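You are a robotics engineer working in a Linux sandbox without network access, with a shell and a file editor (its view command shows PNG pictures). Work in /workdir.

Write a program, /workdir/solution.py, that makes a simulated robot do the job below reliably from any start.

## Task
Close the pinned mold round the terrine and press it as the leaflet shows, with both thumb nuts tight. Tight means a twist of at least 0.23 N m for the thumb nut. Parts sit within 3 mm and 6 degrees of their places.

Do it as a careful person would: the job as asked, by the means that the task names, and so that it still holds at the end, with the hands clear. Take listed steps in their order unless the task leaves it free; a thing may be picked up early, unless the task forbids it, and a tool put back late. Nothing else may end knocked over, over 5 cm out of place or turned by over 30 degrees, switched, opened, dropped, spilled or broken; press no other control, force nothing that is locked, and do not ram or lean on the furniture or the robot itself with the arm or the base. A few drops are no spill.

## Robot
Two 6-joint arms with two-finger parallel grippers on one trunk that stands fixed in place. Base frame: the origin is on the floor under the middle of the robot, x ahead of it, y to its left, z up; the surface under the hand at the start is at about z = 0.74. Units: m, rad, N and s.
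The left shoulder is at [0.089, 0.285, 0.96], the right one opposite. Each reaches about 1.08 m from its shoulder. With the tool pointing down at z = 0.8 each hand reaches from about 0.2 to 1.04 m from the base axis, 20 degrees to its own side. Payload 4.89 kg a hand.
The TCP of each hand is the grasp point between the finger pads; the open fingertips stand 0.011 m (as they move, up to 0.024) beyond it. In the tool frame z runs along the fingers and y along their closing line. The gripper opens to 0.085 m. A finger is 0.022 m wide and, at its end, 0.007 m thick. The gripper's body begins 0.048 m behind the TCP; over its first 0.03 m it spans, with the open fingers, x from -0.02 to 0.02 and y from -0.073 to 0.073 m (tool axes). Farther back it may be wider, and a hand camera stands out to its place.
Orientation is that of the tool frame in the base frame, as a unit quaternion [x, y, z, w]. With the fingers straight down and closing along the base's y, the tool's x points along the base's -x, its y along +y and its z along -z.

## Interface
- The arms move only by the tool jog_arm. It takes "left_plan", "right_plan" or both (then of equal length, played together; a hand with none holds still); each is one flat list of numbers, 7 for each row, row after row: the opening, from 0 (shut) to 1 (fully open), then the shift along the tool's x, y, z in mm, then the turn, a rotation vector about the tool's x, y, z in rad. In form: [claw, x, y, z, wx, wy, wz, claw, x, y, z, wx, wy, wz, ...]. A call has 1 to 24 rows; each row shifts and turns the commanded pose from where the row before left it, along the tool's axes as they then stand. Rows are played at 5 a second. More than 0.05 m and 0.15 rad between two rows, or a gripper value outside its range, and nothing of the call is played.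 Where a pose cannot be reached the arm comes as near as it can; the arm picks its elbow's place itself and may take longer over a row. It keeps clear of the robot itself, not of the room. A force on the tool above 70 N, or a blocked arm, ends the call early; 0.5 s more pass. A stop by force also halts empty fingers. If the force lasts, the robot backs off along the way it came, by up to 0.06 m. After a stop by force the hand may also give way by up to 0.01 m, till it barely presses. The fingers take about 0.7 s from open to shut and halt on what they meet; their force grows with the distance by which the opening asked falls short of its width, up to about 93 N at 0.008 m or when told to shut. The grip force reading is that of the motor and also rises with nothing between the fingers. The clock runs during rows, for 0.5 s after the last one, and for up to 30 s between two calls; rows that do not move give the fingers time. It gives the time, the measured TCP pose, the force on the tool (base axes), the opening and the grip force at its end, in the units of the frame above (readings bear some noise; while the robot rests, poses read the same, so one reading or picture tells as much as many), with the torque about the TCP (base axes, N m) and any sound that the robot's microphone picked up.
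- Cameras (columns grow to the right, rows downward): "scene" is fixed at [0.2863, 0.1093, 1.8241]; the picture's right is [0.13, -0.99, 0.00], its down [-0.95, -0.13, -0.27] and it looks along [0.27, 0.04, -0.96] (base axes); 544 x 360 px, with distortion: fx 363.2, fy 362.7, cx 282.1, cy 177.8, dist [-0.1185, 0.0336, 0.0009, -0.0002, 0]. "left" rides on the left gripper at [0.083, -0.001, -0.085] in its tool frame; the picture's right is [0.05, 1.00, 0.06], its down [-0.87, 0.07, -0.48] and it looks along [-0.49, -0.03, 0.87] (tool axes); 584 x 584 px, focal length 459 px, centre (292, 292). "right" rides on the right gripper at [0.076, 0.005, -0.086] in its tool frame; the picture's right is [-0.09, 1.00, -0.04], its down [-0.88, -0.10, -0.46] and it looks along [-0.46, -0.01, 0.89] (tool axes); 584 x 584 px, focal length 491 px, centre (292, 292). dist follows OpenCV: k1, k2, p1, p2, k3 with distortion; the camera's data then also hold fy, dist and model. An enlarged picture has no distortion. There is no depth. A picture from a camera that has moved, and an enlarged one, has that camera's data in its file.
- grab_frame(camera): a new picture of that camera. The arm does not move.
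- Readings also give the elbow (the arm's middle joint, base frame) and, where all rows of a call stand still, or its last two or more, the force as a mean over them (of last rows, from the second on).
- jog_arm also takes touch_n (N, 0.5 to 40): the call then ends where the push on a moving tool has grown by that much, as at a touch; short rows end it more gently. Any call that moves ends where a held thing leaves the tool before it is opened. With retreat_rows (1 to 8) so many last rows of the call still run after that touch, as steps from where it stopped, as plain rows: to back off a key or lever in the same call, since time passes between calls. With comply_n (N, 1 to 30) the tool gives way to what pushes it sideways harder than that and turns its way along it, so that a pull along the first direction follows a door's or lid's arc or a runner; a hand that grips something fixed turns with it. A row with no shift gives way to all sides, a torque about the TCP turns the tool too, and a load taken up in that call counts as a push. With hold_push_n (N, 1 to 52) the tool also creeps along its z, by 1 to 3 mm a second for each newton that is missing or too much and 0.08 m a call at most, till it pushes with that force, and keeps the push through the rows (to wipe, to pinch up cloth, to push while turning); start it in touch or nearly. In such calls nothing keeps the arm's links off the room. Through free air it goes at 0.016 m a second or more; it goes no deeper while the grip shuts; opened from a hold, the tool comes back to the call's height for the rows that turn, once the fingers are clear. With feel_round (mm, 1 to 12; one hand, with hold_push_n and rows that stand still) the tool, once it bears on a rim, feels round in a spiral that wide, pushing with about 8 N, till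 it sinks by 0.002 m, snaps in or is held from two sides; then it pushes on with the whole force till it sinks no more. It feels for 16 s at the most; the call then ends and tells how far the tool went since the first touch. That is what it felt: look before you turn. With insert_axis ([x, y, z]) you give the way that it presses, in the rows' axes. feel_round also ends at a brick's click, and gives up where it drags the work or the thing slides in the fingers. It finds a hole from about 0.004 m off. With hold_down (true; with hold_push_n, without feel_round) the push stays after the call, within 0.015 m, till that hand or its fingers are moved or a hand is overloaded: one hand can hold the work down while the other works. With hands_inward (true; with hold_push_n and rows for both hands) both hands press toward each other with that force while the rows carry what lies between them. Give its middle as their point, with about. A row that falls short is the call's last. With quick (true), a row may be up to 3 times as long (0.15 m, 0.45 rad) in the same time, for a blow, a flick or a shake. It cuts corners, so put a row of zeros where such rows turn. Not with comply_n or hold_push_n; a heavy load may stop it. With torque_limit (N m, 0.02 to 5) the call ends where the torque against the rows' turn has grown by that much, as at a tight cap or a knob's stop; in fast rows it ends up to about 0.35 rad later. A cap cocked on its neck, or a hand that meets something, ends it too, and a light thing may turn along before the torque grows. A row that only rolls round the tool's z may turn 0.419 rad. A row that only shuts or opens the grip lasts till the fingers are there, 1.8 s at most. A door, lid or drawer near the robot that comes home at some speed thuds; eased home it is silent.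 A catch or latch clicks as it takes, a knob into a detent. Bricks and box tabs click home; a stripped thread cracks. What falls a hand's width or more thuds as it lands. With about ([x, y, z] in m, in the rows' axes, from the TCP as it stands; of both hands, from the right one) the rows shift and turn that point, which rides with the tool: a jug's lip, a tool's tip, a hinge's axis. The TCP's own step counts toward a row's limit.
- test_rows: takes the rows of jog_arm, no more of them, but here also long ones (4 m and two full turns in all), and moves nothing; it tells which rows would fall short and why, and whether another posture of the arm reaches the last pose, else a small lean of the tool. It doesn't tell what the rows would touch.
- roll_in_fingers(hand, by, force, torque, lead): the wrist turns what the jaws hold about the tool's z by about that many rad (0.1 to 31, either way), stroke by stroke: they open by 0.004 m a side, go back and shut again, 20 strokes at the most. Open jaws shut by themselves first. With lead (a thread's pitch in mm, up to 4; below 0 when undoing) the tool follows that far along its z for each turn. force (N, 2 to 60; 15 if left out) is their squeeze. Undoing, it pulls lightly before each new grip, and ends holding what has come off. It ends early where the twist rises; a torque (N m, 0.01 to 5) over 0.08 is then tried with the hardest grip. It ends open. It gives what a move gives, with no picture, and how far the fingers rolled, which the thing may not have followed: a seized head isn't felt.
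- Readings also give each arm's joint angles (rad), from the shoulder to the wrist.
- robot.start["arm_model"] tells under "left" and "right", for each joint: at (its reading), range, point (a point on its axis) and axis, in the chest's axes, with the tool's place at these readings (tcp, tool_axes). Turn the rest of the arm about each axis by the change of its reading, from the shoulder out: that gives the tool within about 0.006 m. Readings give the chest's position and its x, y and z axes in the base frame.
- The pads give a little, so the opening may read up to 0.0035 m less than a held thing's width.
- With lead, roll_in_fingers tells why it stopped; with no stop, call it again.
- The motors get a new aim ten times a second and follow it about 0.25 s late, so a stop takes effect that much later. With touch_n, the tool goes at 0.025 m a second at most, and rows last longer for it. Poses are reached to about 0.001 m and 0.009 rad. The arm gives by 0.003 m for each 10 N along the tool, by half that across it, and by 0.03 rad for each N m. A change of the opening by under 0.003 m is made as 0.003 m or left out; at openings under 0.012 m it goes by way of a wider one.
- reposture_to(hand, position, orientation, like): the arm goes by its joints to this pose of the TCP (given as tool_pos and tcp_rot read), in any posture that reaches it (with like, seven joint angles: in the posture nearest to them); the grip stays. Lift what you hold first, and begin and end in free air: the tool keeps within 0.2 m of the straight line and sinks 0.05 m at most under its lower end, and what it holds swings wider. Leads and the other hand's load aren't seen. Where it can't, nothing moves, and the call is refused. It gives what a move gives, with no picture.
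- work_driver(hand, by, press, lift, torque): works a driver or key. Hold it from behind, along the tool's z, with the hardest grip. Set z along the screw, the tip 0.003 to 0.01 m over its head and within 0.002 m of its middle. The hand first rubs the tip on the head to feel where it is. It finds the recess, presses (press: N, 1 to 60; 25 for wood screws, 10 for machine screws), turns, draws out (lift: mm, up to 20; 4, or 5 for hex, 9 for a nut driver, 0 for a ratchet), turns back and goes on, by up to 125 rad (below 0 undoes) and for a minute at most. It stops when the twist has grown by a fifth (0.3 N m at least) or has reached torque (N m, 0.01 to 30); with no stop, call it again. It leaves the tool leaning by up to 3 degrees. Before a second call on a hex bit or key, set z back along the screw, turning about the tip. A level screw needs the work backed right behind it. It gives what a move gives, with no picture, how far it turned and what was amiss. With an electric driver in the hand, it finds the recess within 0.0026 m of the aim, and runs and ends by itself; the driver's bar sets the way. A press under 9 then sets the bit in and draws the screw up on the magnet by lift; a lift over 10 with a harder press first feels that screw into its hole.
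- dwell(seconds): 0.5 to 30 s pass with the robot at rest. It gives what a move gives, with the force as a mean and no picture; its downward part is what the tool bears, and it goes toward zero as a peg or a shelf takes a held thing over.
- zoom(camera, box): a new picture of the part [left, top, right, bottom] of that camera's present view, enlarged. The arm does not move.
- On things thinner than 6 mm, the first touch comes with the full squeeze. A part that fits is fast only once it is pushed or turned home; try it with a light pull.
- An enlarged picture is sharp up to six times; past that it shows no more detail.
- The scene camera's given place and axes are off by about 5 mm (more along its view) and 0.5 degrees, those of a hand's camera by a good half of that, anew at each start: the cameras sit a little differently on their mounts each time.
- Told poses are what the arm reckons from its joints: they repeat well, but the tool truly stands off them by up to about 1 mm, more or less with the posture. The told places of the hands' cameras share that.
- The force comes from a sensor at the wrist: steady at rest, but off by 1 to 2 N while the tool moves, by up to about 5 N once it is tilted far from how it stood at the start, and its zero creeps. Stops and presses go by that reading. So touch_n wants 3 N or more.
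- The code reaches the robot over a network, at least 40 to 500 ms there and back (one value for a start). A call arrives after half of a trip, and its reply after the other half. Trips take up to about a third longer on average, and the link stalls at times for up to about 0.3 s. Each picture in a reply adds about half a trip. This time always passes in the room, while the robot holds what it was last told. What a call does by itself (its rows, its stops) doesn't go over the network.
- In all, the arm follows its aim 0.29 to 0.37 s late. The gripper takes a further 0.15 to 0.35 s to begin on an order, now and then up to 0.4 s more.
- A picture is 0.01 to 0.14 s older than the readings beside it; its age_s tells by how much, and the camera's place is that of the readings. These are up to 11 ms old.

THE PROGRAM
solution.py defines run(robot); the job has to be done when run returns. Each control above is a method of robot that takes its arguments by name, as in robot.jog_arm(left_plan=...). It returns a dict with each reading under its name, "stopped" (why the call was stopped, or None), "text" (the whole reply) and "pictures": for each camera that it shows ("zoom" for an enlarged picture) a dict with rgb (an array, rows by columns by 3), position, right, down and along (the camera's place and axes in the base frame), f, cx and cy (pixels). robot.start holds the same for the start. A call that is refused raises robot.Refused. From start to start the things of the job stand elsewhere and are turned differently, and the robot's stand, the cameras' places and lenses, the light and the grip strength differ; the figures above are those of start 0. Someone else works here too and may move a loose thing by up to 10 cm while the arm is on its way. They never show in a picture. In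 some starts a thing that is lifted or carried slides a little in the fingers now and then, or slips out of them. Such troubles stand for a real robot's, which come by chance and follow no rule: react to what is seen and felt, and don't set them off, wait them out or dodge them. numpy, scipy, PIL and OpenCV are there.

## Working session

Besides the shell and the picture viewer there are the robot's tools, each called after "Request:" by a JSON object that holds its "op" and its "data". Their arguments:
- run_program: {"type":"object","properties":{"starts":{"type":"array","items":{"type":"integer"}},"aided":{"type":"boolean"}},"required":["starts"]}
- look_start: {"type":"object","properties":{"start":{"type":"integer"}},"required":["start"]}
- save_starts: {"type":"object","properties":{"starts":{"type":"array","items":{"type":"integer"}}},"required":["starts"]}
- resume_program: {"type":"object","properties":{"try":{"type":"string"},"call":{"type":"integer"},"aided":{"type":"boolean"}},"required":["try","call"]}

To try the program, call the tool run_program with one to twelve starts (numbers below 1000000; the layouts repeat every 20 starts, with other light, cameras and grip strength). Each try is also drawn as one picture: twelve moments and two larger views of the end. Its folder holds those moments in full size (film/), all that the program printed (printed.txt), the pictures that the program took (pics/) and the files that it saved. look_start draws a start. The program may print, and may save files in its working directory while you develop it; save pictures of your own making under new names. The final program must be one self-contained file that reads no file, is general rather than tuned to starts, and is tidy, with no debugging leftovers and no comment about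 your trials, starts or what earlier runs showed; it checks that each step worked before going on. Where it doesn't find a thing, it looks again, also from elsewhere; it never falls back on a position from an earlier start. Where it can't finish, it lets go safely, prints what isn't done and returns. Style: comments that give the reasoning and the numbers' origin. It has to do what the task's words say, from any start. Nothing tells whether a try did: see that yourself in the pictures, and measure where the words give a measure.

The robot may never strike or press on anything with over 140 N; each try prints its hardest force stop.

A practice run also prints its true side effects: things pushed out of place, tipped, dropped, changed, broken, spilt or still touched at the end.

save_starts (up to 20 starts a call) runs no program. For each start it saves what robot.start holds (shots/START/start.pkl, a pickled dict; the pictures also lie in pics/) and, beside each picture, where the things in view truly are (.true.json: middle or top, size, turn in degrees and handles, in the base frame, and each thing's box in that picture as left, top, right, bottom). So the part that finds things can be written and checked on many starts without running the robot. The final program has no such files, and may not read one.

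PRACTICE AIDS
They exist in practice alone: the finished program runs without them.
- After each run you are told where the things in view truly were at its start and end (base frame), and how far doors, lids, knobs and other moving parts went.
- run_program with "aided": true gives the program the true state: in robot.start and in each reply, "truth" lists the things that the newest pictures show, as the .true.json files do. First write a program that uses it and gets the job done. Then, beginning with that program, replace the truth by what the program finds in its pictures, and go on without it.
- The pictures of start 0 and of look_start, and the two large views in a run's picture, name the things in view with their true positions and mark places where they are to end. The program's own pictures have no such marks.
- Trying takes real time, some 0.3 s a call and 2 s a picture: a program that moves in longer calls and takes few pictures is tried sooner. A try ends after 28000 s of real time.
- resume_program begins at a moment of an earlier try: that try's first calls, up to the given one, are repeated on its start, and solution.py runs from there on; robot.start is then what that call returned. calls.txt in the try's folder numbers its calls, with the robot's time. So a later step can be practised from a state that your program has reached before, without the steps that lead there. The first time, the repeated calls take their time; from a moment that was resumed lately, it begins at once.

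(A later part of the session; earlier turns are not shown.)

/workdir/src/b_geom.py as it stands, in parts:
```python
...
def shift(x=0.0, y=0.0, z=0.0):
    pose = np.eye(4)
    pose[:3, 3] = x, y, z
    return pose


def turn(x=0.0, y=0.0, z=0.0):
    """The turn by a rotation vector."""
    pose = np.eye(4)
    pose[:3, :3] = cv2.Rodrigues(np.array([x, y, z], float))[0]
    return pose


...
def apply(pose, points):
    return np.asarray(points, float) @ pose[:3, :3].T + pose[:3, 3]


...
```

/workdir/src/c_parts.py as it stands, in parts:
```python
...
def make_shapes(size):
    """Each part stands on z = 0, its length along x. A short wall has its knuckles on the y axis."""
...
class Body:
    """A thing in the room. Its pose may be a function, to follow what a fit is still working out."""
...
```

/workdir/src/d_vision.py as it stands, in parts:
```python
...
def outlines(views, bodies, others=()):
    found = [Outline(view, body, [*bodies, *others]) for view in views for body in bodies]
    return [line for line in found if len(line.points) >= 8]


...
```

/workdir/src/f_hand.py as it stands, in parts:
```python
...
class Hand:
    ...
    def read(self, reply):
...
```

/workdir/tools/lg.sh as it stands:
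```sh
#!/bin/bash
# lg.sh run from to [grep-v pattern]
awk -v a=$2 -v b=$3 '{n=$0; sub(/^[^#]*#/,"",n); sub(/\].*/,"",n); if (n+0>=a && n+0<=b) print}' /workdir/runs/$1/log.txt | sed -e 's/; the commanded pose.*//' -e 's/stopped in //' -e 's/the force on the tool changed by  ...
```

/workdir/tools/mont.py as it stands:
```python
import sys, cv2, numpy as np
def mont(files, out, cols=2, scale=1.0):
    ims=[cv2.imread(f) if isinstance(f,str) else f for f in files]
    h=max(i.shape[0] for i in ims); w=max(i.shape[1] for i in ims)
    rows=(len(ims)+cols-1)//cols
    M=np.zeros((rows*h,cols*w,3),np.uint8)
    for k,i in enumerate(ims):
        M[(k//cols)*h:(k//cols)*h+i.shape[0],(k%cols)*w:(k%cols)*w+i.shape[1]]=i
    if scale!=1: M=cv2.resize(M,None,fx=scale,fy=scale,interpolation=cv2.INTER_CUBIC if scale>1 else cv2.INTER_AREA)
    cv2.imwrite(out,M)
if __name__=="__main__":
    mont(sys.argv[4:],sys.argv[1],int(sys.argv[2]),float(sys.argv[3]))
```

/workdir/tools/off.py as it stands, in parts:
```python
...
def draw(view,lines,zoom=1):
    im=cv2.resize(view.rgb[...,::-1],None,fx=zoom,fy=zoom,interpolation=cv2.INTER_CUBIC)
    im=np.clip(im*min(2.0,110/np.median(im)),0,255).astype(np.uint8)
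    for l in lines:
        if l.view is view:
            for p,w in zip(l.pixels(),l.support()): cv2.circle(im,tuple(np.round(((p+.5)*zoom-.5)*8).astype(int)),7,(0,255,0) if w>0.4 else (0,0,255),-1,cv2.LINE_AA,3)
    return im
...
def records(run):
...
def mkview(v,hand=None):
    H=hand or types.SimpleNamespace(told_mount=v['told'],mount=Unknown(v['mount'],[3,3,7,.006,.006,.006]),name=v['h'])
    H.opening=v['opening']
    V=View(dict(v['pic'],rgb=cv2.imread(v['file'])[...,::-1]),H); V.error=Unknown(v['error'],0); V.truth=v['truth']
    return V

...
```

View /workdir/v/a.png

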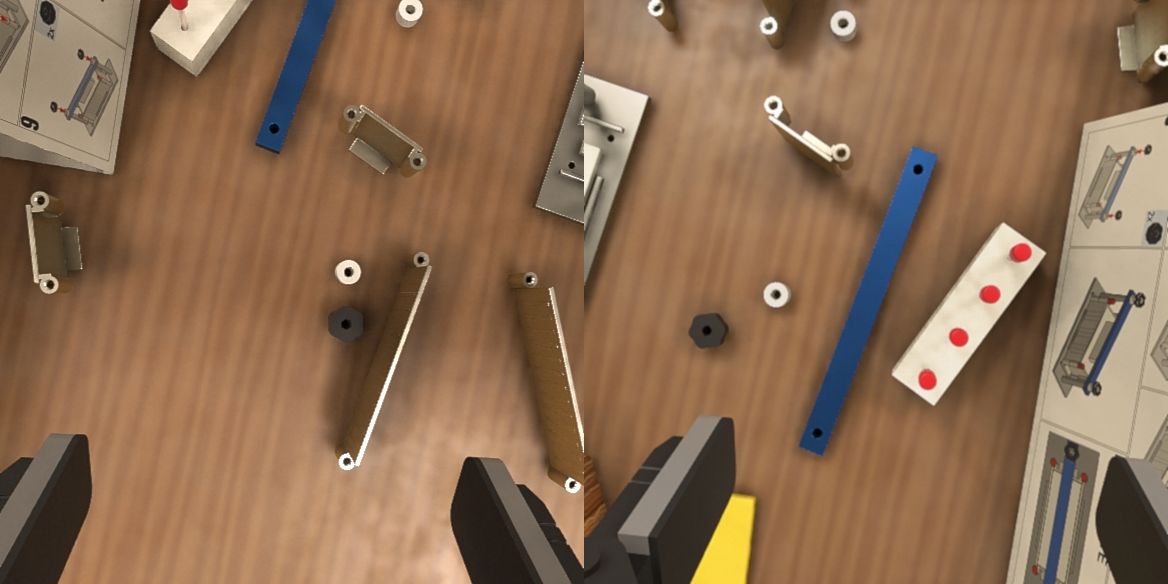

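Request:
{"op": "run_program", "data": {"starts": [20,25,26,27], "aided": true}}

```text
start 20: the program ran to its end; ended at 1259 s after 507 calls; force stops 0; side effects: none; picture: runs/014_start20/film.png
truly, at the start (base frame, m): terrine press base middle [0.47, 0.104, 0.814], turned -139.0 degrees; pork terrine middle [0.623, -0.177, 0.77], turned 174.0 degrees; long mold wall middle [0.57, 0.409, 0.772], turned -79.0 degrees; long mold wall middle [0.609, 0.431, 0.772], turned -79.0 degrees; short mold wall middle [0.766, 0.391, 0.772], turned -98.0 degrees; short mold wall middle [0.501, 0.404, 0.772], turned -146.0 degrees; mold pin middle [0.825, 0.207, 0.791], turned -88.0 degrees; mold pin middle [0.827, 0.165, 0.791], turned -88.0 degrees; mold pin middle [0.829, 0.123, 0.791], turned -88.0 degrees; mold pin middle [0.831, 0.081, 0.791], turned -88.0 degrees; pressing plate middle [0.819, -0.198, 0.76], turned -78.0 degrees; press bar middle [0.717, 0.192, 0.746], turned -87.0 degrees; press spacer middle [0.777, -0.032, 0.746], turned 130.0 degrees; press spacer middle [0.949, -0.171, 0.746], turned -94.0 degrees; thumb nut middle [0.718, -0.071, 0.749], turned -112.0 degrees; thumb nut middle [0.8, 0.435, 0.749], turned -102.0 degrees
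truly, at the end (base frame, m): terrine press base middle [0.466, 0.107, 0.814], turned -141.0 degrees; long mold wall middle [0.489, 0.08, 0.783], turned -141.0 degrees; long mold wall middle [0.443, 0.134, 0.783], turned -141.0 degrees; short mold wall middle [0.389, 0.044, 0.783], turned -140.0 degrees; short mold wall middle [0.543, 0.17, 0.783], turned 39.0 degrees; mold pin middle [0.522, 0.199, 0.789], turned -80.0 degrees; mold pin middle [0.411, 0.016, 0.789], turned -110.0 degrees; mold pin middle [0.365, 0.07, 0.789], turned -110.0 degrees; mold pin middle [0.568, 0.143, 0.789], turned -80.0 degrees; pressing plate middle [0.466, 0.107, 0.827], turned 39.0 degrees; press bar middle [0.467, 0.107, 0.853], turned -141.0 degrees; press spacer middle [0.569, 0.192, 0.866], turned 140.0 degrees; press spacer middle [0.363, 0.022, 0.866], turned -54.0 degrees; thumb nut middle [0.569, 0.192, 0.881], turned -127.0 degrees; thumb nut middle [0.363, 0.022, 0.881], turned 116.0 degrees; small yellow board middle [0.693, -0.311, 0.744], turned -69.0 degrees
Setback: the nut is not where it should be
The mold is closed and pressed, and both thumb nuts are tight.
time 1259.1 calls 507

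start 25: the program ran to its end; ended at 1757 s after 707 calls; force stops 0; side effects: none; picture: runs/014_start25/film.png
truly, at the start (base frame, m): terrine press base middle [0.46, -0.04, 0.802], turned 90.0 degrees; pork terrine middle [0.421, -0.412, 0.763], turned -18.0 degrees; long mold wall middle [0.419, 0.31, 0.764], turned -81.0 degrees; long mold wall middle [0.547, 0.228, 0.764], turned -86.0 degrees; short mold wall middle [0.706, 0.172, 0.764], turned -85.0 degrees; short mold wall middle [0.656, 0.245, 0.764], turned -68.0 degrees; mold pin middle [0.759, 0.066, 0.781], turned -96.0 degrees; mold pin middle [0.755, 0.028, 0.781], turned -96.0 degrees; mold pin middle [0.749, -0.01, 0.781], turned -96.0 degrees; mold pin middle [0.747, -0.048, 0.781], turned -96.0 degrees; pressing plate middle [0.631, -0.343, 0.752], turned -98.0 degrees; press bar middle [0.685, -0.043, 0.74], turned -84.0 degrees; press spacer middle [0.557, -0.122, 0.74], turned -121.0 degrees; press spacer middle [0.834, 0.231, 0.74], turned -19.0 degrees; thumb nut middle [0.725, -0.261, 0.742], turned 65.0 degrees; thumb nut middle [0.78, -0.4, 0.742], turned 81.0 degrees
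truly, at the end (base frame, m): terrine press base middle [0.46, -0.04, 0.802], turned 90.0 degrees; long mold wall middle [0.493, -0.04, 0.773], turned -90.0 degrees; long mold wall middle [0.428, -0.04, 0.773], turned -90.0 degrees; short mold wall middle [0.46, 0.051, 0.773], turned 90.0 degrees; short mold wall middle [0.461, -0.131, 0.773], turned -90.0 degrees; mold pin middle [0.428, 0.052, 0.779], turned -121.0 degrees; mold pin middle [0.493, -0.133, 0.779], turned -119.0 degrees; mold pin middle [0.493, 0.053, 0.779], turned -89.0 degrees; mold pin middle [0.428, -0.133, 0.779], turned -90.0 degrees; pressing plate middle [0.46, -0.04, 0.813], turned -90.0 degrees; press bar middle [0.46, -0.04, 0.838], turned -90.0 degrees; press spacer middle [0.46, -0.162, 0.849], turned -173.0 degrees; press spacer middle [0.46, 0.082, 0.849], turned -52.0 degrees; thumb nut middle [0.46, -0.162, 0.863], turned -34.0 degrees; thumb nut middle [0.46, 0.082, 0.863], turned 14.0 degrees; small yellow board middle [0.511, -0.332, 0.738], turned -107.0 degrees
Setback: the bar does not go in
Setback: the bar is not where it was
Setback: the bar slipped out of the fingers
The mold is closed and pressed, and both thumb nuts are tight.
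time 1756.7 calls 707

start 26: the program ran to its end; ended at 1619 s after 750 calls; force stops 0; side effects: none; picture: runs/014_start26/film.png
truly, at the start (base frame, m): terrine press base middle [0.559, -0.058, 0.817], turned -87.0 degrees; pork terrine middle [0.799, -0.429, 0.769], turned -174.0 degrees; long mold wall middle [0.519, 0.242, 0.776], turned -86.0 degrees; long mold wall middle [0.615, 0.226, 0.776], turned -98.0 degrees; short mold wall middle [0.692, 0.32, 0.776], turned 151.0 degrees; short mold wall middle [0.34, -0.007, 0.776], turned 136.0 degrees; mold pin middle [0.75, -0.03, 0.795], turned -91.0 degrees; mold pin middle [0.75, -0.072, 0.795], turned -91.0 degrees; mold pin middle [0.749, -0.113, 0.795], turned -91.0 degrees; mold pin middle [0.749, -0.155, 0.795], turned -91.0 degrees; pressing plate middle [0.653, -0.405, 0.764], turned 83.0 degrees; press bar middle [0.692, 0.01, 0.75], turned -101.0 degrees; press spacer middle [0.827, -0.315, 0.75], turned -82.0 degrees; press spacer middle [0.75, 0.018, 0.75], turned 82.0 degrees; thumb nut middle [0.727, -0.246, 0.753], turned -13.0 degrees; thumb nut middle [0.803, 0.242, 0.753], turned -21.0 degrees
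truly, at the end (base frame, m): terrine press base middle [0.559, -0.058, 0.817], turned -87.0 degrees; pork terrine middle [0.559, -0.053, 0.785], turned -88.0 degrees; long mold wall middle [0.523, -0.06, 0.786], turned -87.0 degrees; long mold wall middle [0.594, -0.056, 0.786], turned -88.0 degrees; short mold wall middle [0.698, 0.32, 0.776], turned 152.0 degrees; short mold wall middle [0.34, -0.007, 0.776], turned 136.0 degrees; mold pin middle [0.75, -0.03, 0.795], turned -91.0 degrees; mold pin middle [0.75, -0.072, 0.795], turned -91.0 degrees; mold pin middle [0.749, -0.113, 0.795], turned -91.0 degrees; mold pin middle [0.749, -0.155, 0.795], turned -91.0 degrees; pressing plate middle [0.653, -0.405, 0.764], turned 83.0 degrees; press bar middle [0.692, 0.01, 0.75], turned -101.0 degrees; press spacer middle [0.827, -0.315, 0.75], turned -82.0 degrees; press spacer middle [0.75, 0.018, 0.75], turned 82.0 degrees; thumb nut middle [0.727, -0.246, 0.753], turned -13.0 degrees; thumb nut middle [0.803, 0.242, 0.753], turned -21.0 degrees
Setback: the fingers did not close on the terrine
Setback: the short wall does not go in
Setback: the short wall does not go in
Setback: the short wall does not go in
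Setback: the short wall does not go in
Setback: the short wall does not go in
Not done: fit short wall, fit short wall, fit pin, fit pin, fit pin, fit pin, fit plate, fit bar, fit spacer, fit spacer, fit nut, fit nut, tighten nut, tighten nut
time 1619.0 calls 750

start 27: the program ran to its end; ended at 1449 s after 643 calls; force stops 0; side effects: none; picture: runs/014_start27/film.png
truly, at the start (base frame, m): terrine press base middle [0.478, 0.06, 0.807], turned 169.0 degrees; pork terrine middle [0.574, -0.195, 0.765], turned -139.0 degrees; long mold wall middle [0.577, 0.282, 0.765], turned -97.0 degrees; long mold wall middle [0.629, 0.35, 0.765], turned -76.0 degrees; short mold wall middle [0.401, 0.244, 0.765], turned -7.0 degrees; short mold wall middle [0.755, 0.29, 0.765], turned -53.0 degrees; mold pin middle [0.793, 0.088, 0.784], turned -91.0 degrees; mold pin middle [0.791, 0.045, 0.784], turned -91.0 degrees; mold pin middle [0.79, 0.003, 0.784], turned -91.0 degrees; mold pin middle [0.789, -0.039, 0.784], turned -91.0 degrees; pressing plate middle [0.757, -0.281, 0.752], turned -97.0 degrees; press bar middle [0.696, -0.004, 0.739], turned -74.0 degrees; press spacer middle [0.702, 0.234, 0.739], turned 15.0 degrees; press spacer middle [0.796, -0.166, 0.739], turned 175.0 degrees; thumb nut middle [0.826, 0.344, 0.741], turned -143.0 degrees; thumb nut middle [0.904, -0.32, 0.741], turned -118.0 degrees
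truly, at the end (base frame, m): terrine press base middle [0.478, 0.061, 0.807], turned 169.0 degrees; long mold wall middle [0.472, 0.025, 0.776], turned 169.0 degrees; long mold wall middle [0.485, 0.096, 0.776], turned 169.0 degrees; short mold wall middle [0.576, 0.042, 0.776], turned -10.0 degrees; short mold wall middle [0.38, 0.078, 0.776], turned 169.0 degrees; mold pin middle [0.585, 0.077, 0.782], turned -99.0 degrees; mold pin middle [0.384, 0.114, 0.782], turned -100.0 degrees; mold pin middle [0.572, 0.006, 0.782], turned -101.0 degrees; mold pin middle [0.371, 0.044, 0.782], turned -72.0 degrees; pressing plate middle [0.477, 0.06, 0.82], turned -11.0 degrees; press bar middle [0.479, 0.06, 0.847], turned -11.0 degrees; press spacer middle [0.61, 0.036, 0.859], turned 4.0 degrees; press spacer middle [0.347, 0.085, 0.859], turned -137.0 degrees; thumb nut middle [0.61, 0.035, 0.874], turned 107.0 degrees; thumb nut middle [0.347, 0.086, 0.874], turned -156.0 degrees; pin holder middle [0.791, 0.025, 0.75], turned -91.0 degrees
Setback: the fingers did not close on the terrine
Setback: the terrine slipped out of the fingers
Setback: the terrine slipped out of the fingers
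The mold is closed and pressed, and both thumb nuts are tight.
time 1449.0 calls 643
```

```bash
cd /workdir
tools/lg.sh 014_start26 66 190 ' go [lr]' | cut -c1-250
```

```text
[#70] CAL size 1.0357 base [558 -58.1 744.4] [2 1 1619] [array([3.29, -0.76, -0.58]), array([2.79, -0.46, 5.63])] ba882:0.75 ba885:0.75 ba890:0.73 ba883:0.78 ba883:0.76 ba896:0.67 pa120:0.64 pa120:0.63 pa156:0.45 pa156:0.43
[#70] SURVEY 16 loose 3633 clutter cpu 27 bar[691 11 0] plate[653 -405 0] terri[799 -429 0] rack[748 -91 0] long [518 243 -1] long [614 227 -1] short[689 322 0] short[337 -5 -2] pin[749 -112 6] pin[747 -155 7] pin[749 -71 5] pin[749 -30 5] nut[726 -2
[#70] CHOOSE terrine [799 -429 744] right lean 0 at [0 0 25] goal [0 0 17]
[#72] confirm terrine [0.1 0.4 0.3] [1 15 0] z -0.0 te114:0.87
[#73] feel r [799 -430 834] err [0.3 -0.9 0.4] [-5 2 -3] F [-0.1 1 0.1] w 85.3 
[#74] confirm terrine [1.2 0.2 -0.7] [12 -4 0] z -0.7 te114:0.74 te174:0.87
[#75] feel r [799 -428 770] err [-0.6 0.2 0.6] [1 -2 7] F [0 0.5 0.5] w 85.3 
[#76] STOP jog_arm row 2 (right hand): the held thing left the tool
[#76] open_to 56.6 -> 65.5 F [-0.1 0.3 0.3]
[#76] SETBACK the fingers did not close on the terrine
[#77] open_to 72.5 -> 72.9 F [-0.2 0.2 0.4]
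[#129] SURVEY 16 loose 3894 clutter cpu 20 bar[691 11 0] plate[652 -405 0] terri[798 -429 -1] rack[748 -91 0] long [518 243 -1] long [614 228 -1] short[689 322 0] short[337 -5 -1] pin[748 -153 7] pin[748 -113 5] pin[750 -29 5] pin[749 -71 5] nut[802 
[#129] CHOOSE terrine [798 -429 743] right lean 0 at [0 0 25] goal [0 0 17]
[#133] confirm terrine [0.3 -0.4 0.6] [-14 1 3] z -0.4 te114:0.86
[#134] feel r [798 -429 834] err [-1 -0.6 -0.8] [3 0 4] F [-0.2 0.3 0.6] w 85.3 
[#135] confirm terrine [0.7 -1 -0.1] [-20 -12 0] z -0.4 te114:0.83 te172:0.85
[#136] feel r [799 -430 770] err [-0.1 -0.8 0.9] [-1 -3 -0] F [0.3 0.1 0.3] w 85.3 
[#137] open_to 56.6 -> 58.4 F [0.4 0.4 0.4]
[#141] measure terrine dbase [-0.2 -0.9 -0.3] [0 -0 -0] dpart [3.4 -0 -0.8] [9 -1 1] OFF [-1.2 -0.7 155.5] [-9 1 -7] te68:0.48 ba875:0.72 te78:0.55 [0.47, 0.51]
[#143] feel r [559 -57 790] err [-0.4 -1.6 -0.4] [-3 3 2] F [-0.1 -0.1 -4.5] w 58.0 
[#145] measure terrine dbase [-0.2 2 0.9] [0 -0 -0] dpart [0 0.2 0.8] [2 13 -3] OFF [-1.4 -1.2 2.7] [2 14 5] te68:0.81 ba536:0.68 te55:0.47 [0.71, 0.6]
[#146] feel r [558 -56 792] err [-0.3 -0.4 0.3] [-1 1 -2] F [0.6 0.3 -5.1] w 58.0 
[#148] measure terrine dbase [0.1 -1.2 -0.2] [0 -0 -0] dpart [1.2 -0 2.5] [-8 -12 3] OFF [-0.5 1.9 2.7] [10 -14 -6] te71:0.62 ba549:0.69 te54:0.54 [0.62, 0.61]
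[#149] feel r [559 -55 794] err [-0.4 -0.4 0.1] [-3 -4 5] F [-0.1 0 -4.7] w 58.0 
[#151] measure terrine dbase [-0.1 -0.1 0 ] [0 -0 0] dpart [0.1 0.1 -0.1] [-6 8 2] OFF [-0.2 0.9 5.3] [2 8 3] te69:0.63 ba563:0.68 te54:0.54 [0.62, 0.61]
[#152] feel r [560 -54 787] err [0.4 -0.2 1.4] [-5 1 -6] F [0.1 -0.3 -2.9] w 58.0 
[#152] lowered (0, 0) [0.92 -1.62]
[#153] open_to 67.1 -> 68.0 F [0.3 0.1 0 ]
[#156] INSPECT terrine dbase [0.8 -0 0.9] [0 -0 -0] dpart [0.7 1.2 -0.5] [2 -10 -2] OFF [0.4 0.9 -2.1] [4 -5 -8] ba434:0.79 te118:0.59 ba633:0.67 te115:0.68 [0.64]
[#156] CHOOSE long wall [518 243 743] left lean 0 at [0 -0 81] goal [0 35 10]
[#159] confirm long wall [-1.6 -0 0.4] [1 -0 0] z -0.6 lo195:0.82
[#160] feel l [518 242 847] err [-0.3 0 -0.2] [4 8 1] F [-0.5 0.1 0.6] w 15.5 
[#161] confirm long wall [-0.2 -0 -0.1] [1 -1 -0] z -0.7 lo195:0.80 lo123:0.83
[#162] feel l [519 241 824] err [0.1 -0.8 -0.5] [2 -6 -8] F [-0.5 -0.1 0.4] w 15.5 
[#163] open_to 0 -> 4.0 F [-0.3 0 0.4]
[#167] measure long wall dbase [-1.5 -0.1 -1.2] [0 0 0] dpart [1 -0.3 -0.6] [1 1 5] OFF [1.6 0.4 157.2] [7 -0 -1] ba280:0.79 lo85:0.59 ba614:0.73 lo250:0.78 [0.75, 0.75]
[#169] feel l [525 -63 846] err [1.6 -0.1 0.3] [-0 5 -0] F [-0.1 -0.2 -1.6] w 4.0 
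[#171] measure long wall dbase [-0.6 0.1 -0.4] [0 0 0] dpart [-1.3 0 0.8] [-14 1 1] OFF [-0.9 -1.7 10.5] [-7 -1 -2] ba148:0.73 lo85:0.75 ba617:0.73 lo59:0.82 [0.68, 0.77]
[#172] feel l [524 -62 847] err [0.4 -0.5 0.1] [2 -8 -2] F [-0.1 0.2 -1.6] w 4.0 
[#174] measure long wall dbase [0.2 -0.2 0.1] [0 0 -1] dpart [-0 -0.1 0 ] [-2 1 1] OFF [-0.4 -0.7 11.2] [-8 -3 -2] ba150:0.77 lo87:0.78 ba623:0.72 lo68:0.79 [0.78, 0.78]
[#175] feel l [524 -62 838] err [-0.4 -0.1 0.4] [-3 -5 -1] F [-0.3 -0.2 -1.7] w 4.0 
[#176] feel l [524 -61 836] err [-0.3 0.6 5.1] [-6 4 -1] F [-0.1 0.1 -1.8] w 4.0 TOUCH
[#176] lowered (0, 0) [0.74 0.12]
[#177] open_to 11.0 -> 10.7 F [-0.2 0.1 0.1]
[#180] INSPECT long wall dbase [0.3 0.1 -0.1] [0 0 -0] dpart [-0.2 -0.2 0.1] [8 -6 1] OFF [-0.1 0.4 0.3] [12 -0 -0] ba347:0.83 lo185:0.67 ba618:0.72 lo108:0.90 [0.73]
[#180] CHOOSE long wall [614 228 743] left lean 0 at [0 -0 81] goal [-0 -35 10]
[#182] confirm long wall [-1.7 -0.4 0.2] [2 -0 -0] z -0.3 lo280:0.84
[#183] feel l [616 226 848] err [0.8 0.4 1.3] [-4 -3 4] F [-0.1 0.2 0.5] w 16.0 
[#184] confirm long wall [-0.3 0 -0.1] [-1 -1 0] z -0.4 lo280:0.83 lo125:0.81
[#185] feel l [614 225 825] err [-0.5 0 -0.4] [3 7 -5] F [-0.3 0.5 0.4] w 16.0 
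[#186] open_to 0 -> 4.0 F [-0.3 0.6 0.4]
[#190] measure long wall dbase [0.3 0.2 0.4] [0 0 2] dpart [-0.1 -0 -1.3] [-2 -3 -0] OFF [-0.7 -1.4 159.4] [-1 9 -1] ba217:0.85 lo91:0.66 ba605:0.73 lo261:0.78 [0.74, 0.74]
```

```bash
cd /workdir/runs/014_start26 && python3 ../../tools/mont.py /workdir/v/a.png 1 1.0 o141_*.jpg o151_*.jpg o156_*.jpg; cd /workdir; tools/lg.sh 014_start27 66 275 ' go [lr]|SURVEY|CAL' | cut -c1-220
```

```text
[#69] CHOOSE terrine [574 -195 740] right lean 0 at [0 0 25] goal [0 0 17]
[#71] confirm terrine [0.3 0.3 -1.5] [6 4 -2] z 5.9 te122:0.70
[#72] feel r [574 -195 829] err [0.1 -0.6 0.2] [0 -4 -1] F [-0.1 0 0.5] w 85.1 
[#73] confirm terrine [0.3 -0.3 -0.5] [-1 -4 0] z 5.4 te122:0.68 te182:0.69
[#74] feel r [575 -195 763] err [0.5 -0.5 0 ] [-2 -1 -2] F [0 0.7 0.4] w 85.1 
[#75] STOP jog_arm row 2 (right hand): the held thing left the tool
[#75] open_to 57.6 -> 66.2 F [0.7 0.1 0.1]
[#75] SETBACK the fingers did not close on the terrine
[#76] open_to 73.2 -> 73.3 F [0.6 0.3 0.3]
[#128] CHOOSE terrine [574 -195 740] right lean 0 at [0 0 25] goal [0 0 17]
[#132] confirm terrine [0.1 0.1 -1.7] [6 3 -0] z 5.7 te122:0.69
[#133] feel r [574 -194 828] err [-0.2 1.3 -0.3] [1 -3 3] F [-0.7 0.3 0.2] w 85.1 
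[#134] confirm terrine [0.6 0 -0.4] [-5 -8 -1] z 5.3 te122:0.65 te182:0.69
[#135] feel r [575 -195 762] err [0.2 -0.2 -0.3] [-1 0 -5] F [-0.3 -0.6 0.3] w 85.1 
[#136] STOP jog_arm row 2 (right hand): the held thing left the tool
[#136] open_to 57.6 -> 60.3 F [-0.2 -0.7 4.4]
[#140] measure terrine dbase [-0.6 -0.2 -0.9] [-0 -0 2] dpart [-1 0.6 -2 ] [-9 -9 -2] OFF [0.4 0.9 161.1] [8 -12 2] ba38:0.72 te79:0.25 ba891:0.73 te125:0.62 [0.52, 0.54]
[#142] feel r [476 58 777] err [-0.6 -0.5 1.4] [-3 4 3] F [0.6 -0.2 -5.6] w 58.8 
[#144] measure terrine dbase [0.2 -0.3 0.6] [-0 0 0] dpart [0.2 -0.2 0.9] [-2 9 -0] OFF [-1.2 -0.7 4.5] [-3 11 2] ba55:0.96 te81:0.69 ba691:0.70 te110:0.52 [0.61, 0.59]
[#145] feel r [477 58 778] err [0.1 -0.5 0.5] [0 2 -5] F [-0.5 -0.3 -5.8] w 58.8 
[#147] measure terrine dbase [-0.1 0.4 0.3] [-0 0 0] dpart [0.1 -0.2 0.4] [6 2 -0] OFF [-0.5 -0.6 4.8] [-6 5 -6] ba56:0.97 te82:0.74 ba690:0.70 te111:0.51 [0.61, 0.61]
[#148] STOP jog_arm row 8 (right hand): the held thing left the tool
[#148] SETBACK the terrine slipped out of the fingers
[#148] feel r [478 59 772] err [1.1 0.3 1.8] [2 -2 3] F [0 0.8 -1.2] w 58.8 
[#148] DEVERR in held_off
[#149] open_to 68.1 -> 68.8 F [-0.1 0.1 -0.1]
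[#201] CHOOSE terrine [477 56 743] left lean 0 at [0 0 25] goal [0 0 17]
[#205] confirm terrine [-0.4 -2 -0.8] [0 -12 2] z 9.8 te118:0.72
[#206] feel l [478 58 835] err [0.6 -0.6 0.5] [2 -9 -1] F [0.4 -0.5 -0.1] w 85.1 
[#207] confirm terrine [1.6 -0.7 0.7] [-15 7 2] z 10.4 te118:0.65 te174:0.64
[#208] feel l [475 60 767] err [-0.9 0.6 -1 ] [3 7 3] F [0.5 -0.2 -0.1] w 85.1 
[#209] open_to 57.6 -> 59.2 F [1.4 1.6 10.2]
[#210] STOP jog_arm row 3 (left hand): the held thing left the tool
[#210] SETBACK the terrine slipped out of the fingers
[#211] open_to 68.1 -> 68.8 F [0.1 -0.4 -0.3]
[#263] CHOOSE terrine [477 60 746] left lean 0 at [0 0 25] goal [0 0 17]
[#267] confirm terrine [-0.9 0.4 -0 ] [26 -10 -4] z 12.8 te118:0.76
[#268] feel l [478 61 840] err [-0 0.6 0.8] [-4 2 2] F [0.7 -0.4 0.4] w 85.1 
[#269] confirm terrine [0.4 1 0.3] [23 4 -1] z 13.1 te118:0.64 te174:0.68
[#270] feel l [477 59 772] err [0.4 -0.6 0.5] [5 1 1] F [0.7 -0.3 0.3] w 85.1 
[#271] open_to 57.6 -> 59.2 F [1.4 -1.1 3.3]
[#275] measure terrine dbase [0.1 2.1 -1.4] [-0 -0 0] dpart [-0.2 -0.4 -1.2] [-9 -34 -1] OFF [0.7 -2.6 160 ] [7 -32 -4] te72:0.05 ba895:0.75 te124:0.68 [0.63, 0.49]
```

View /workdir/v/a.png

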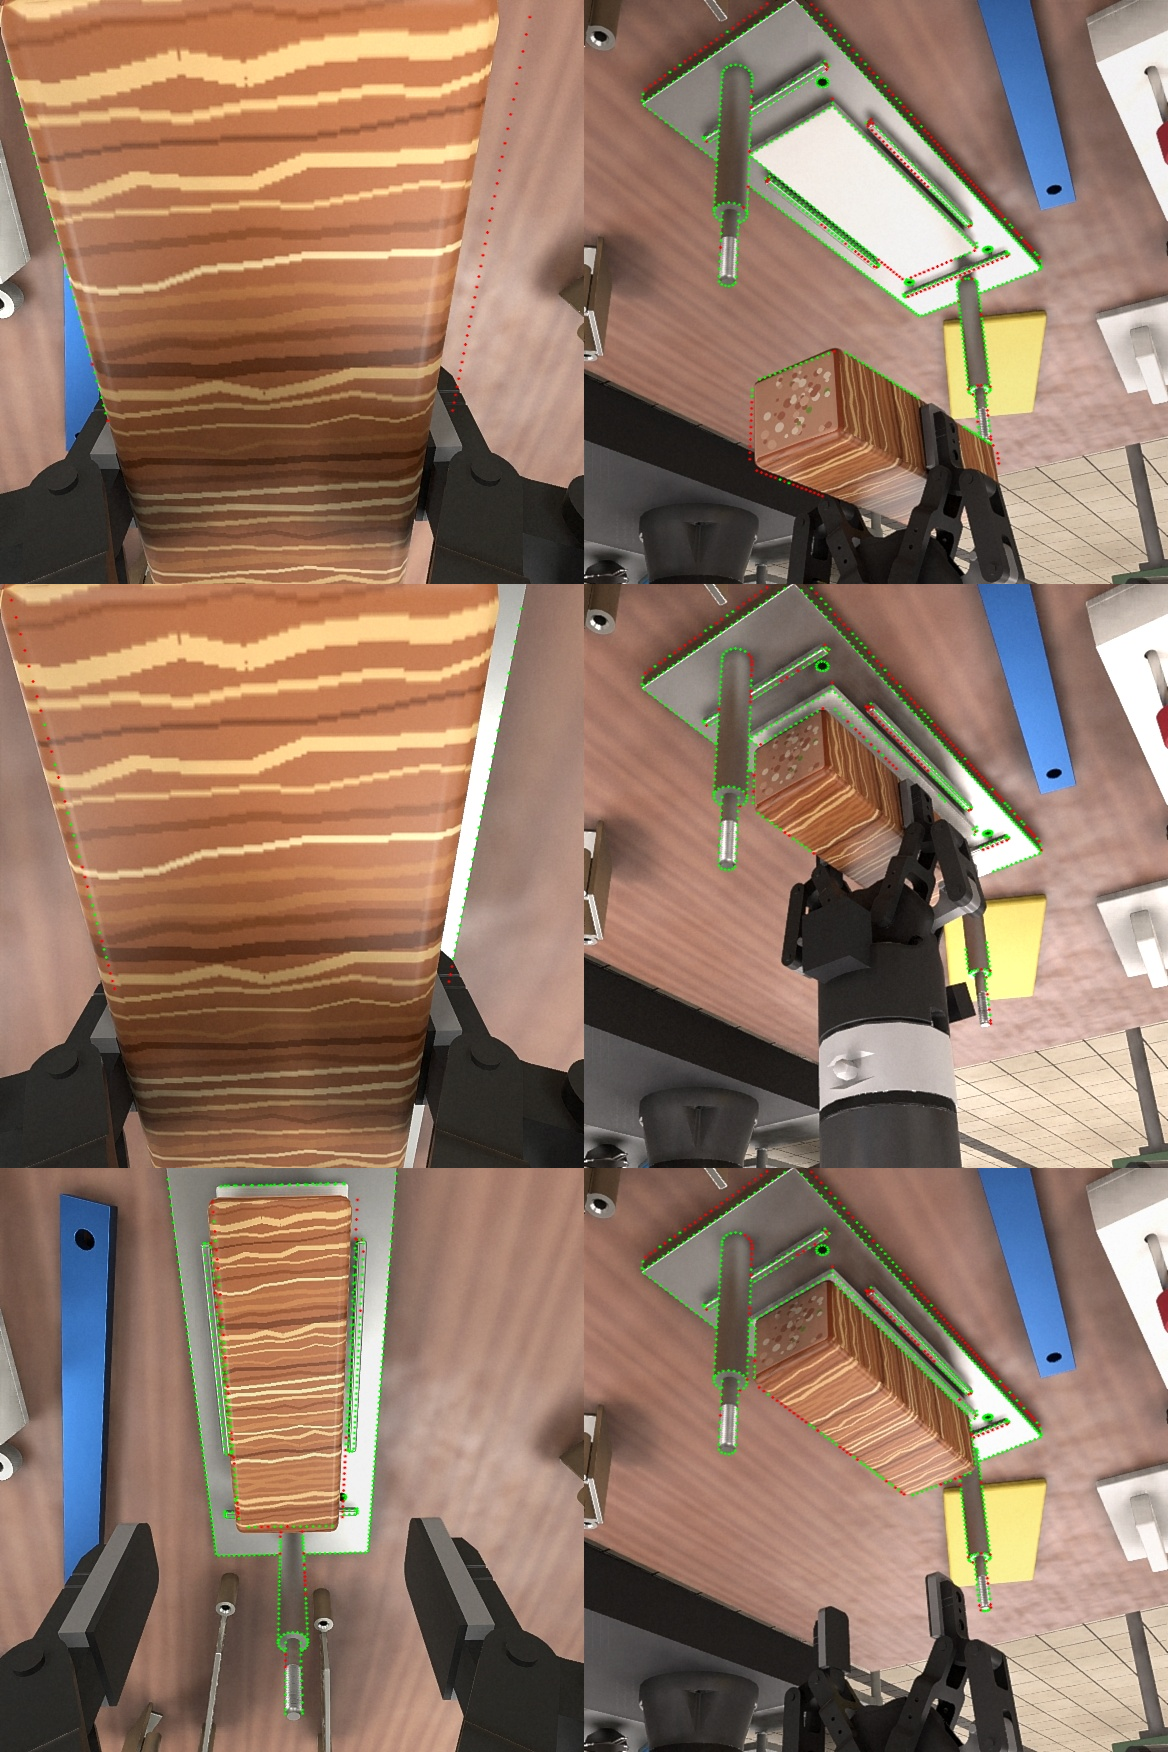

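```bash
cd /workdir && cat > /tmp/a.py <<'E'
__name__='x'
exec(open('/workdir/tools/s1.py').read())
for run in ('014_start20','014_start25','014_start26','014_start27'):
    print(run)
    for r in records(run):
        if 'terrine' not in r['tag']: continue
        T=[t for v in r['views'] for t in v['truth'] or [] if t['name']=='pork terrine']
        Bt=[t for v in r['views'] for t in v['truth'] or [] if 'base' in t['name']]
        P=[p for k,p in r['bodies'] if k=='terrine'][0]
        if 'after' in r and r['tag'][0]=='i': P=r['base']@r['after']
        c=apply(P,[0,0,24*r['size']])
        if T:
            t=T[-1]; d=P[:3,:3].T@(c-1000*np.array(t['centre']))
            print('  ',r['n'],r['tag'],'fit-truth',d.round(1),'size/s',(1000*np.array(t['size'])/r['size']).round(1),t.get('tilt'),t.get('foot_top_z'), 'base',(P[:3,:3].T@(apply(r['base'],[0,0,71*r['size']])-1000*np.array(Bt[-1]['centre']))).round(1) if Bt else '')
E
python3 /tmp/a.py; sed -n 1,60p tools/tune.py
```

```text
014_start20
   72 rterrine fit-truth [ 1. -1. -1.] size/s [164.7  58.1  47.6] 4 [0.74, 0.8] base [-0.2 -1.2 -1. ]
   74 rterrine fit-truth [ 0.  -0.3 -1.6] size/s [164.7  58.1  47.6] 4 [0.74, 0.8] base [-0.2 -1.3 -1. ]
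   80 mterrine fit-truth [-0.3 -0.6 -3.5] size/s [164.7  58.1  47.6] 0 [0.912, 0.963] base [-0.8 -1.7 -2.7]
   84 mterrine fit-truth [-4.  -0.4 -3.4] size/s [164.7  58.1  47.6] 1 [0.76, 0.812] base [-0.8  0.4 -1.9]
   87 mterrine fit-truth [-5.7 -0.4 -3.6] size/s [164.7  58.1  47.6] 1 [0.762, 0.814] base [-0.8  0.3 -2.4]
   92 iterrine fit-truth [-0.5  0.4 -1.7] size/s [164.7  58.1  47.6] 0 [0.756, 0.807] base [-1.2 -0.2 -0.6]
014_start25
   72 rterrine fit-truth [ 0.   0.1 -4.1] size/s [164.8  58.4  48. ] 5 [0.734, 0.793] base [-0.5 -0.1  0.9]
   74 rterrine fit-truth [-0.   0.5 -3.7] size/s [164.8  58.4  48. ] 5 [0.734, 0.793] base [-0.5 -0.1  0.9]
   80 mterrine fit-truth [-0.  -0.5 -1.7] size/s [164.8  58.4  48. ] 4 [0.892, 0.95] base [-0.6  0.1  0.9]
   84 mterrine fit-truth [-0.5 -0.2 -3.2] size/s [164.8  58.4  48. ] 2 [0.758, 0.808] base [-0.8  0.3  0.6]
   89 iterrine fit-truth [-0.4 -0.3 -0.7] size/s [164.8  58.4  48. ] 0 [0.749, 0.795] base [-0.5  0.2  0.8]
014_start26
   72 rterrine fit-truth [-0.2  0.3  0.2] size/s [165.1  57.9  48.3] 0 [0.744, 0.794] base [-0.9 -0.1  1. ]
   74 rterrine fit-truth [ 0.9  0.2 -0.4] size/s [165.1  57.9  48.3] 0 [0.744, 0.794] base [-0.9 -0.1  1. ]
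   133 rterrine fit-truth [-0.3  0.4 -0.6] size/s [165.1  57.9  48.3] 0 [0.744, 0.794] base [-1.   0.3  0.4]
   135 rterrine fit-truth [ 0.1 -0.1 -0.7] size/s [165.1  57.9  48.3] 0 [0.744, 0.794] base [-1.   0.3  0.5]
   141 mterrine fit-truth [-2.1  1.6  0.6] size/s [165.1  57.9  48.3] 3 [0.914, 0.966] base [0.  0.1 0.2]
   145 mterrine fit-truth [-0.7  1.7  0.5] size/s [165.1  57.9  48.3] 3 [0.763, 0.816] base [-0.2  2.1  1.1]
   148 mterrine fit-truth [-3.1  1.5 -3.4] size/s [165.1  57.9  48.3] 3 [0.764, 0.82] base [-0.2  0.9  0.9]
   151 mterrine fit-truth [-3.2  1.8 -2.9] size/s [165.1  57.9  48.3] 2 [0.768, 0.82] base [-0.3  0.8  0.9]
   156 iterrine fit-truth [-2.1  2.6 -0.4] size/s [165.1  57.9  48.3] 0 [0.76, 0.81] base [0.5 0.8 1.8]
014_start27
   71 rterrine fit-truth [ 0.5  0.5 -1.6] size/s [165.1  57.9  48.4] 0 [0.74, 0.79] base [ 0. -0. -0.]
   73 rterrine fit-truth [ 0.6  0.3 -2.2] size/s [165.1  57.9  48.4] 0 [0.74, 0.79] base [ 0. -0. -0.]
   132 rterrine fit-truth [ 0.1 -0.2 -1.6] size/s [165.1  57.9  48.4] 0 [0.74, 0.79] base [-0.  -0.2  0.3]
   134 rterrine fit-truth [ 0.4 -0.  -2. ] size/s [165.1  57.9  48.4] 0 [0.74, 0.79] base [-0.  -0.2  0.3]
   140 mterrine fit-truth [1.4 1.5 1.2] size/s [165.1  57.9  48.4] 1 [0.909, 0.961] base [ 0.7  0.1 -0.6]
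   144 mterrine fit-truth [ 0.7  1.9 -0.6] size/s [165.1  57.9  48.4] 1 [0.752, 0.807] base [ 0.6  0.4 -0. ]
   147 mterrine fit-truth [ 0.8  1.8 -0.7] size/s [165.1  57.9  48.4] 1 [0.754, 0.807] base [0.7 0.  0.3]
   205 rterrine fit-truth [ 0.1 -0.4 -7.4] size/s [165.1  57.9  48.4] 0 [0.749, 0.8] base [-0.2 -0.   0.4]
   207 rterrine fit-truth [ 1.9 -0.7 -6.8] size/s [165.1  57.9  48.4] 0 [0.749, 0.8] base [-0.2 -0.   0.4]
   267 rterrine fit-truth [-1.6  0.3 -3.8] size/s [165.1  57.9  48.4] 0 [0.749, 0.8] base [-0.2  0.2  1. ]
   269 rterrine fit-truth [-1.   0.6 -3.5] size/s [165.1  57.9  48.4] 0 [0.749, 0.8] base [-0.2  0.3  1. ]
   275 mterrine fit-truth [-0.5 -0.3 -0.9] size/s [165.1  57.9  48.4] 4 [0.906, 0.965] base [-0.2  2.3 -0.4]
   279 mterrine fit-truth [-1.  -0.8 -1.7] size/s [165.1  57.9  48.4] 3 [0.752, 0.806] base [-0.2  0.   0.2]
   282 mterrine fit-truth [-0.7 -0.1 -0.5] size/s [165.1  57.9  48.4] 3 [0.754, 0.809] base [-0.3  2.2 -0.5]
   285 mterrine fit-truth [-0.5 -0.3 -1.4] size/s [165.1  57.9  48.4] 3 [0.752, 0.807] base [-0.3  2.2 -0.4]
   290 iterrine fit-truth [-0.1 -0.  -0.4] size/s [165.1  57.9  48.4] 0 [0.749, 0.8] base [ 0.7 -0.1  0.3]
from off import *
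def mk(size):
    def box(x0, x1, y0, y1, z0, z1, radius=0.3, creases=True):
        return Box(size * np.array([x0, y0, z0]), size * np.array([x1, y1, z1]), size * max(radius,0), creases)
    def tube(x, y, girth, z0, z1, bores=(), radius=0.0, lobes=0.0):
        return Tube(*size * np.array([x, y, girth, z0, z1]), size * np.array(bores), size * max(radius,0), lobes)
    return box,tube
def base(b,t,p):
    s=[b(-145,145,-55,55,0,p['top'],p['r']),b(-p['px'],p['px'],-p['py'],p['py'],8,p['pad'],p['pr'])]
    for side in SIDES:
        s+=[b(-60,60,p['l0']*side,p['l1']*side,8,p['lz'],p['rr']),b(p['s0']*side,p['s1']*side,-45,45,8,p['sz'],p['rr']),t(127*side,0,p['post'],p['top'],p['sh']),t(127*side,0,p['stud'],99,p['st'],radius=p['sr'])]
        s+=[t(96.5*side,34*o,p['hole'],p['top'],p['top']) for o in SIDES]
    return s
M={'nut':(dict(g=15.6,l=.055,hr=10,hh=5,bore=4.6),lambda b,t,p:[t(0,0,p['g'],p['hh'],17,[p['bore']],lobes=p['l']),t(0,0,p['hr'],0,p['hh']+2)]),
 'terrine':(dict(r=3,x=82.5,y=29,h=48),lambda b,t,p:[b(-p['x'],p['x'],-p['y'],p['y'],0,p['h'],p['r'],False)]),
 'pin':(dict(sh=68,r=2,g=7,sg=2.5,tr=.8,z0=0),lambda b,t,p:[t(0,0,p['sg'],p['z0'],p['sh']+2,radius=p['tr']),t(0,0,p['g'],p['sh'],86,radius=p['r'])]),
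 'spacer':(dict(g=11,bore=4.6,h=12),lambda b,t,p:[t(0,0,p['g'],0,p['h'],[p['bore']])]),
 'plate':(dict(h=8,r=.8,x=55,y=8,rr=.8,H=38),lambda b,t,p:[b(-84,84,-31,31,0,p['h'],p['r']),b(-p['x'],p['x'],-p['y'],p['y'],6,p['H'],p['rr'])]),
 'bar':(dict(r=.3,hole=4.5,y=12),lambda b,t,p:[b(-145,145,-p['y'],p['y'],0,12,p['r'])]+[t(127*s,0,p['hole'],12,12) for s in SIDES]),
 'long wall':(dict(x=88.5,y=1.8,r=.3,k=30.5,bore=4.2,h=62),lambda b,t,p:[b(-p['x'],p['x'],-p['y'],p['y'],0,p['h'],p['r'])]+[t(96.5*s,0,7,0,p['k'],[p['bore']]) for s in SIDES]),
 'base':(dict(top=10,r=0.01,px=84.5,py=31.5,pad=16,pr=.6,l0=36.6,l1=40.4,lz=13,rr=.5,s0=104.5,s1=108.3,sz=13,post=8,sh=102,stud=3.9,st=142,sr=1.2,hole=3.2),base)}
runs=sys.argv[2:]
for kind in sys.argv[1].split(','):
    p,f=M[kind]; items=[]
    for run in runs:
        for r in records(run):
            tags=('iterrine','ilong wall') if kind=='base' else ('r'+kind,'i'+kind,'m'+kind) if kind!='nut' else ('mnut','rnut','inut')
            if r['tag'] in tags and len(r['views'])==2 and any(k==kind for k,_ in r['bodies']): items.append(r)
    items=items[::max(1,len(items)//14)]
    for r in items:
        r['V']=[mkview(v) for v in r['views']]; sh=make_shapes(r['size']); r['pose']=[P for k,P in r['bodies'] if k==kind][0]
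        r['others']=[Body(k,sh[k],P) for k,P in r['placed']+[('base',r['base'])]+[b for b in r['loose'] if b[0]=='rack'] if not(k==kind and norm(P[:3,3]-r['pose'][:3,3])<8)]
        if r['tag'][0]!='r': r['others'].append(Body('hand',hand_shapes(r['V'][0].opening,r['views'][0]['told'][:3,3]),r['V'][0].tool))
    def score(p,keep=False):
        tot=[]
        for r in items:
            U=Unknown(r['pose'],[1,1,1,.01,.01,.1],shift(z=HOLDS[kind][0][0][2]) if kind in HOLDS else None); L=outlines(r['V'],[Body(kind,f(*mk(r['size']),p),U)],r['others'])
            if not L: continue
            fit(L,[U],(4,3,2,2,1.5,1,1) if keep else (1.5,1)); tot+=[np.mean(w*np.exp(-.5*(d/.9)**2)) for d,w in (l.nearest_edges(1.0) for l in L)]
            if keep: r['pose']=U()
        return np.mean(tot)
    score(p,True); best=s0=score(p)
    for st in (.8,.4,.2):
        for k in p:
            for sg in (1,-1):
                moved=False
                while True:
                    q=dict(p); q[k]+=sg*st*(.03 if k=='l' else 1); s=score(q)
                    if s>best+1e-3: best,p,moved=s,q,True
                    else: break
                if moved: break
        score(p,True); best=score(p)
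    print(kind,len(items),round(s0,3),'->',round(best,3),{k:round(v,3) for k,v in p.items()},flush=True)
```

```bash
cd /workdir && cat > /tmp/a.py <<'E'
__name__='x'
exec(open('/workdir/tools/s1.py').read())
ims=[]
for run,n,vi in (('014_start27',207,1),('014_start26',135,1),('014_start27',290,1),('014_start25',89,0)):
    r=[r for r in records(run) if r['n']==n][0]; v=mkview(r['views'][vi])
    t=[t for t in v.truth if t['name']=='pork terrine'][0]; s=r['size']
    P=shift(*1000*np.array(t['centre']))@turn(z=np.radians(t['yaw']))@shift(z=-24*s)
    L=outlines([v],[Body('terrine',make_shapes(s)['terrine'],P)])
    ims.append(draw(v,L,1.4))
mont(ims,'/workdir/v/a.png',2)
E
python3 /tmp/a.py
```

```text
(no output)
```

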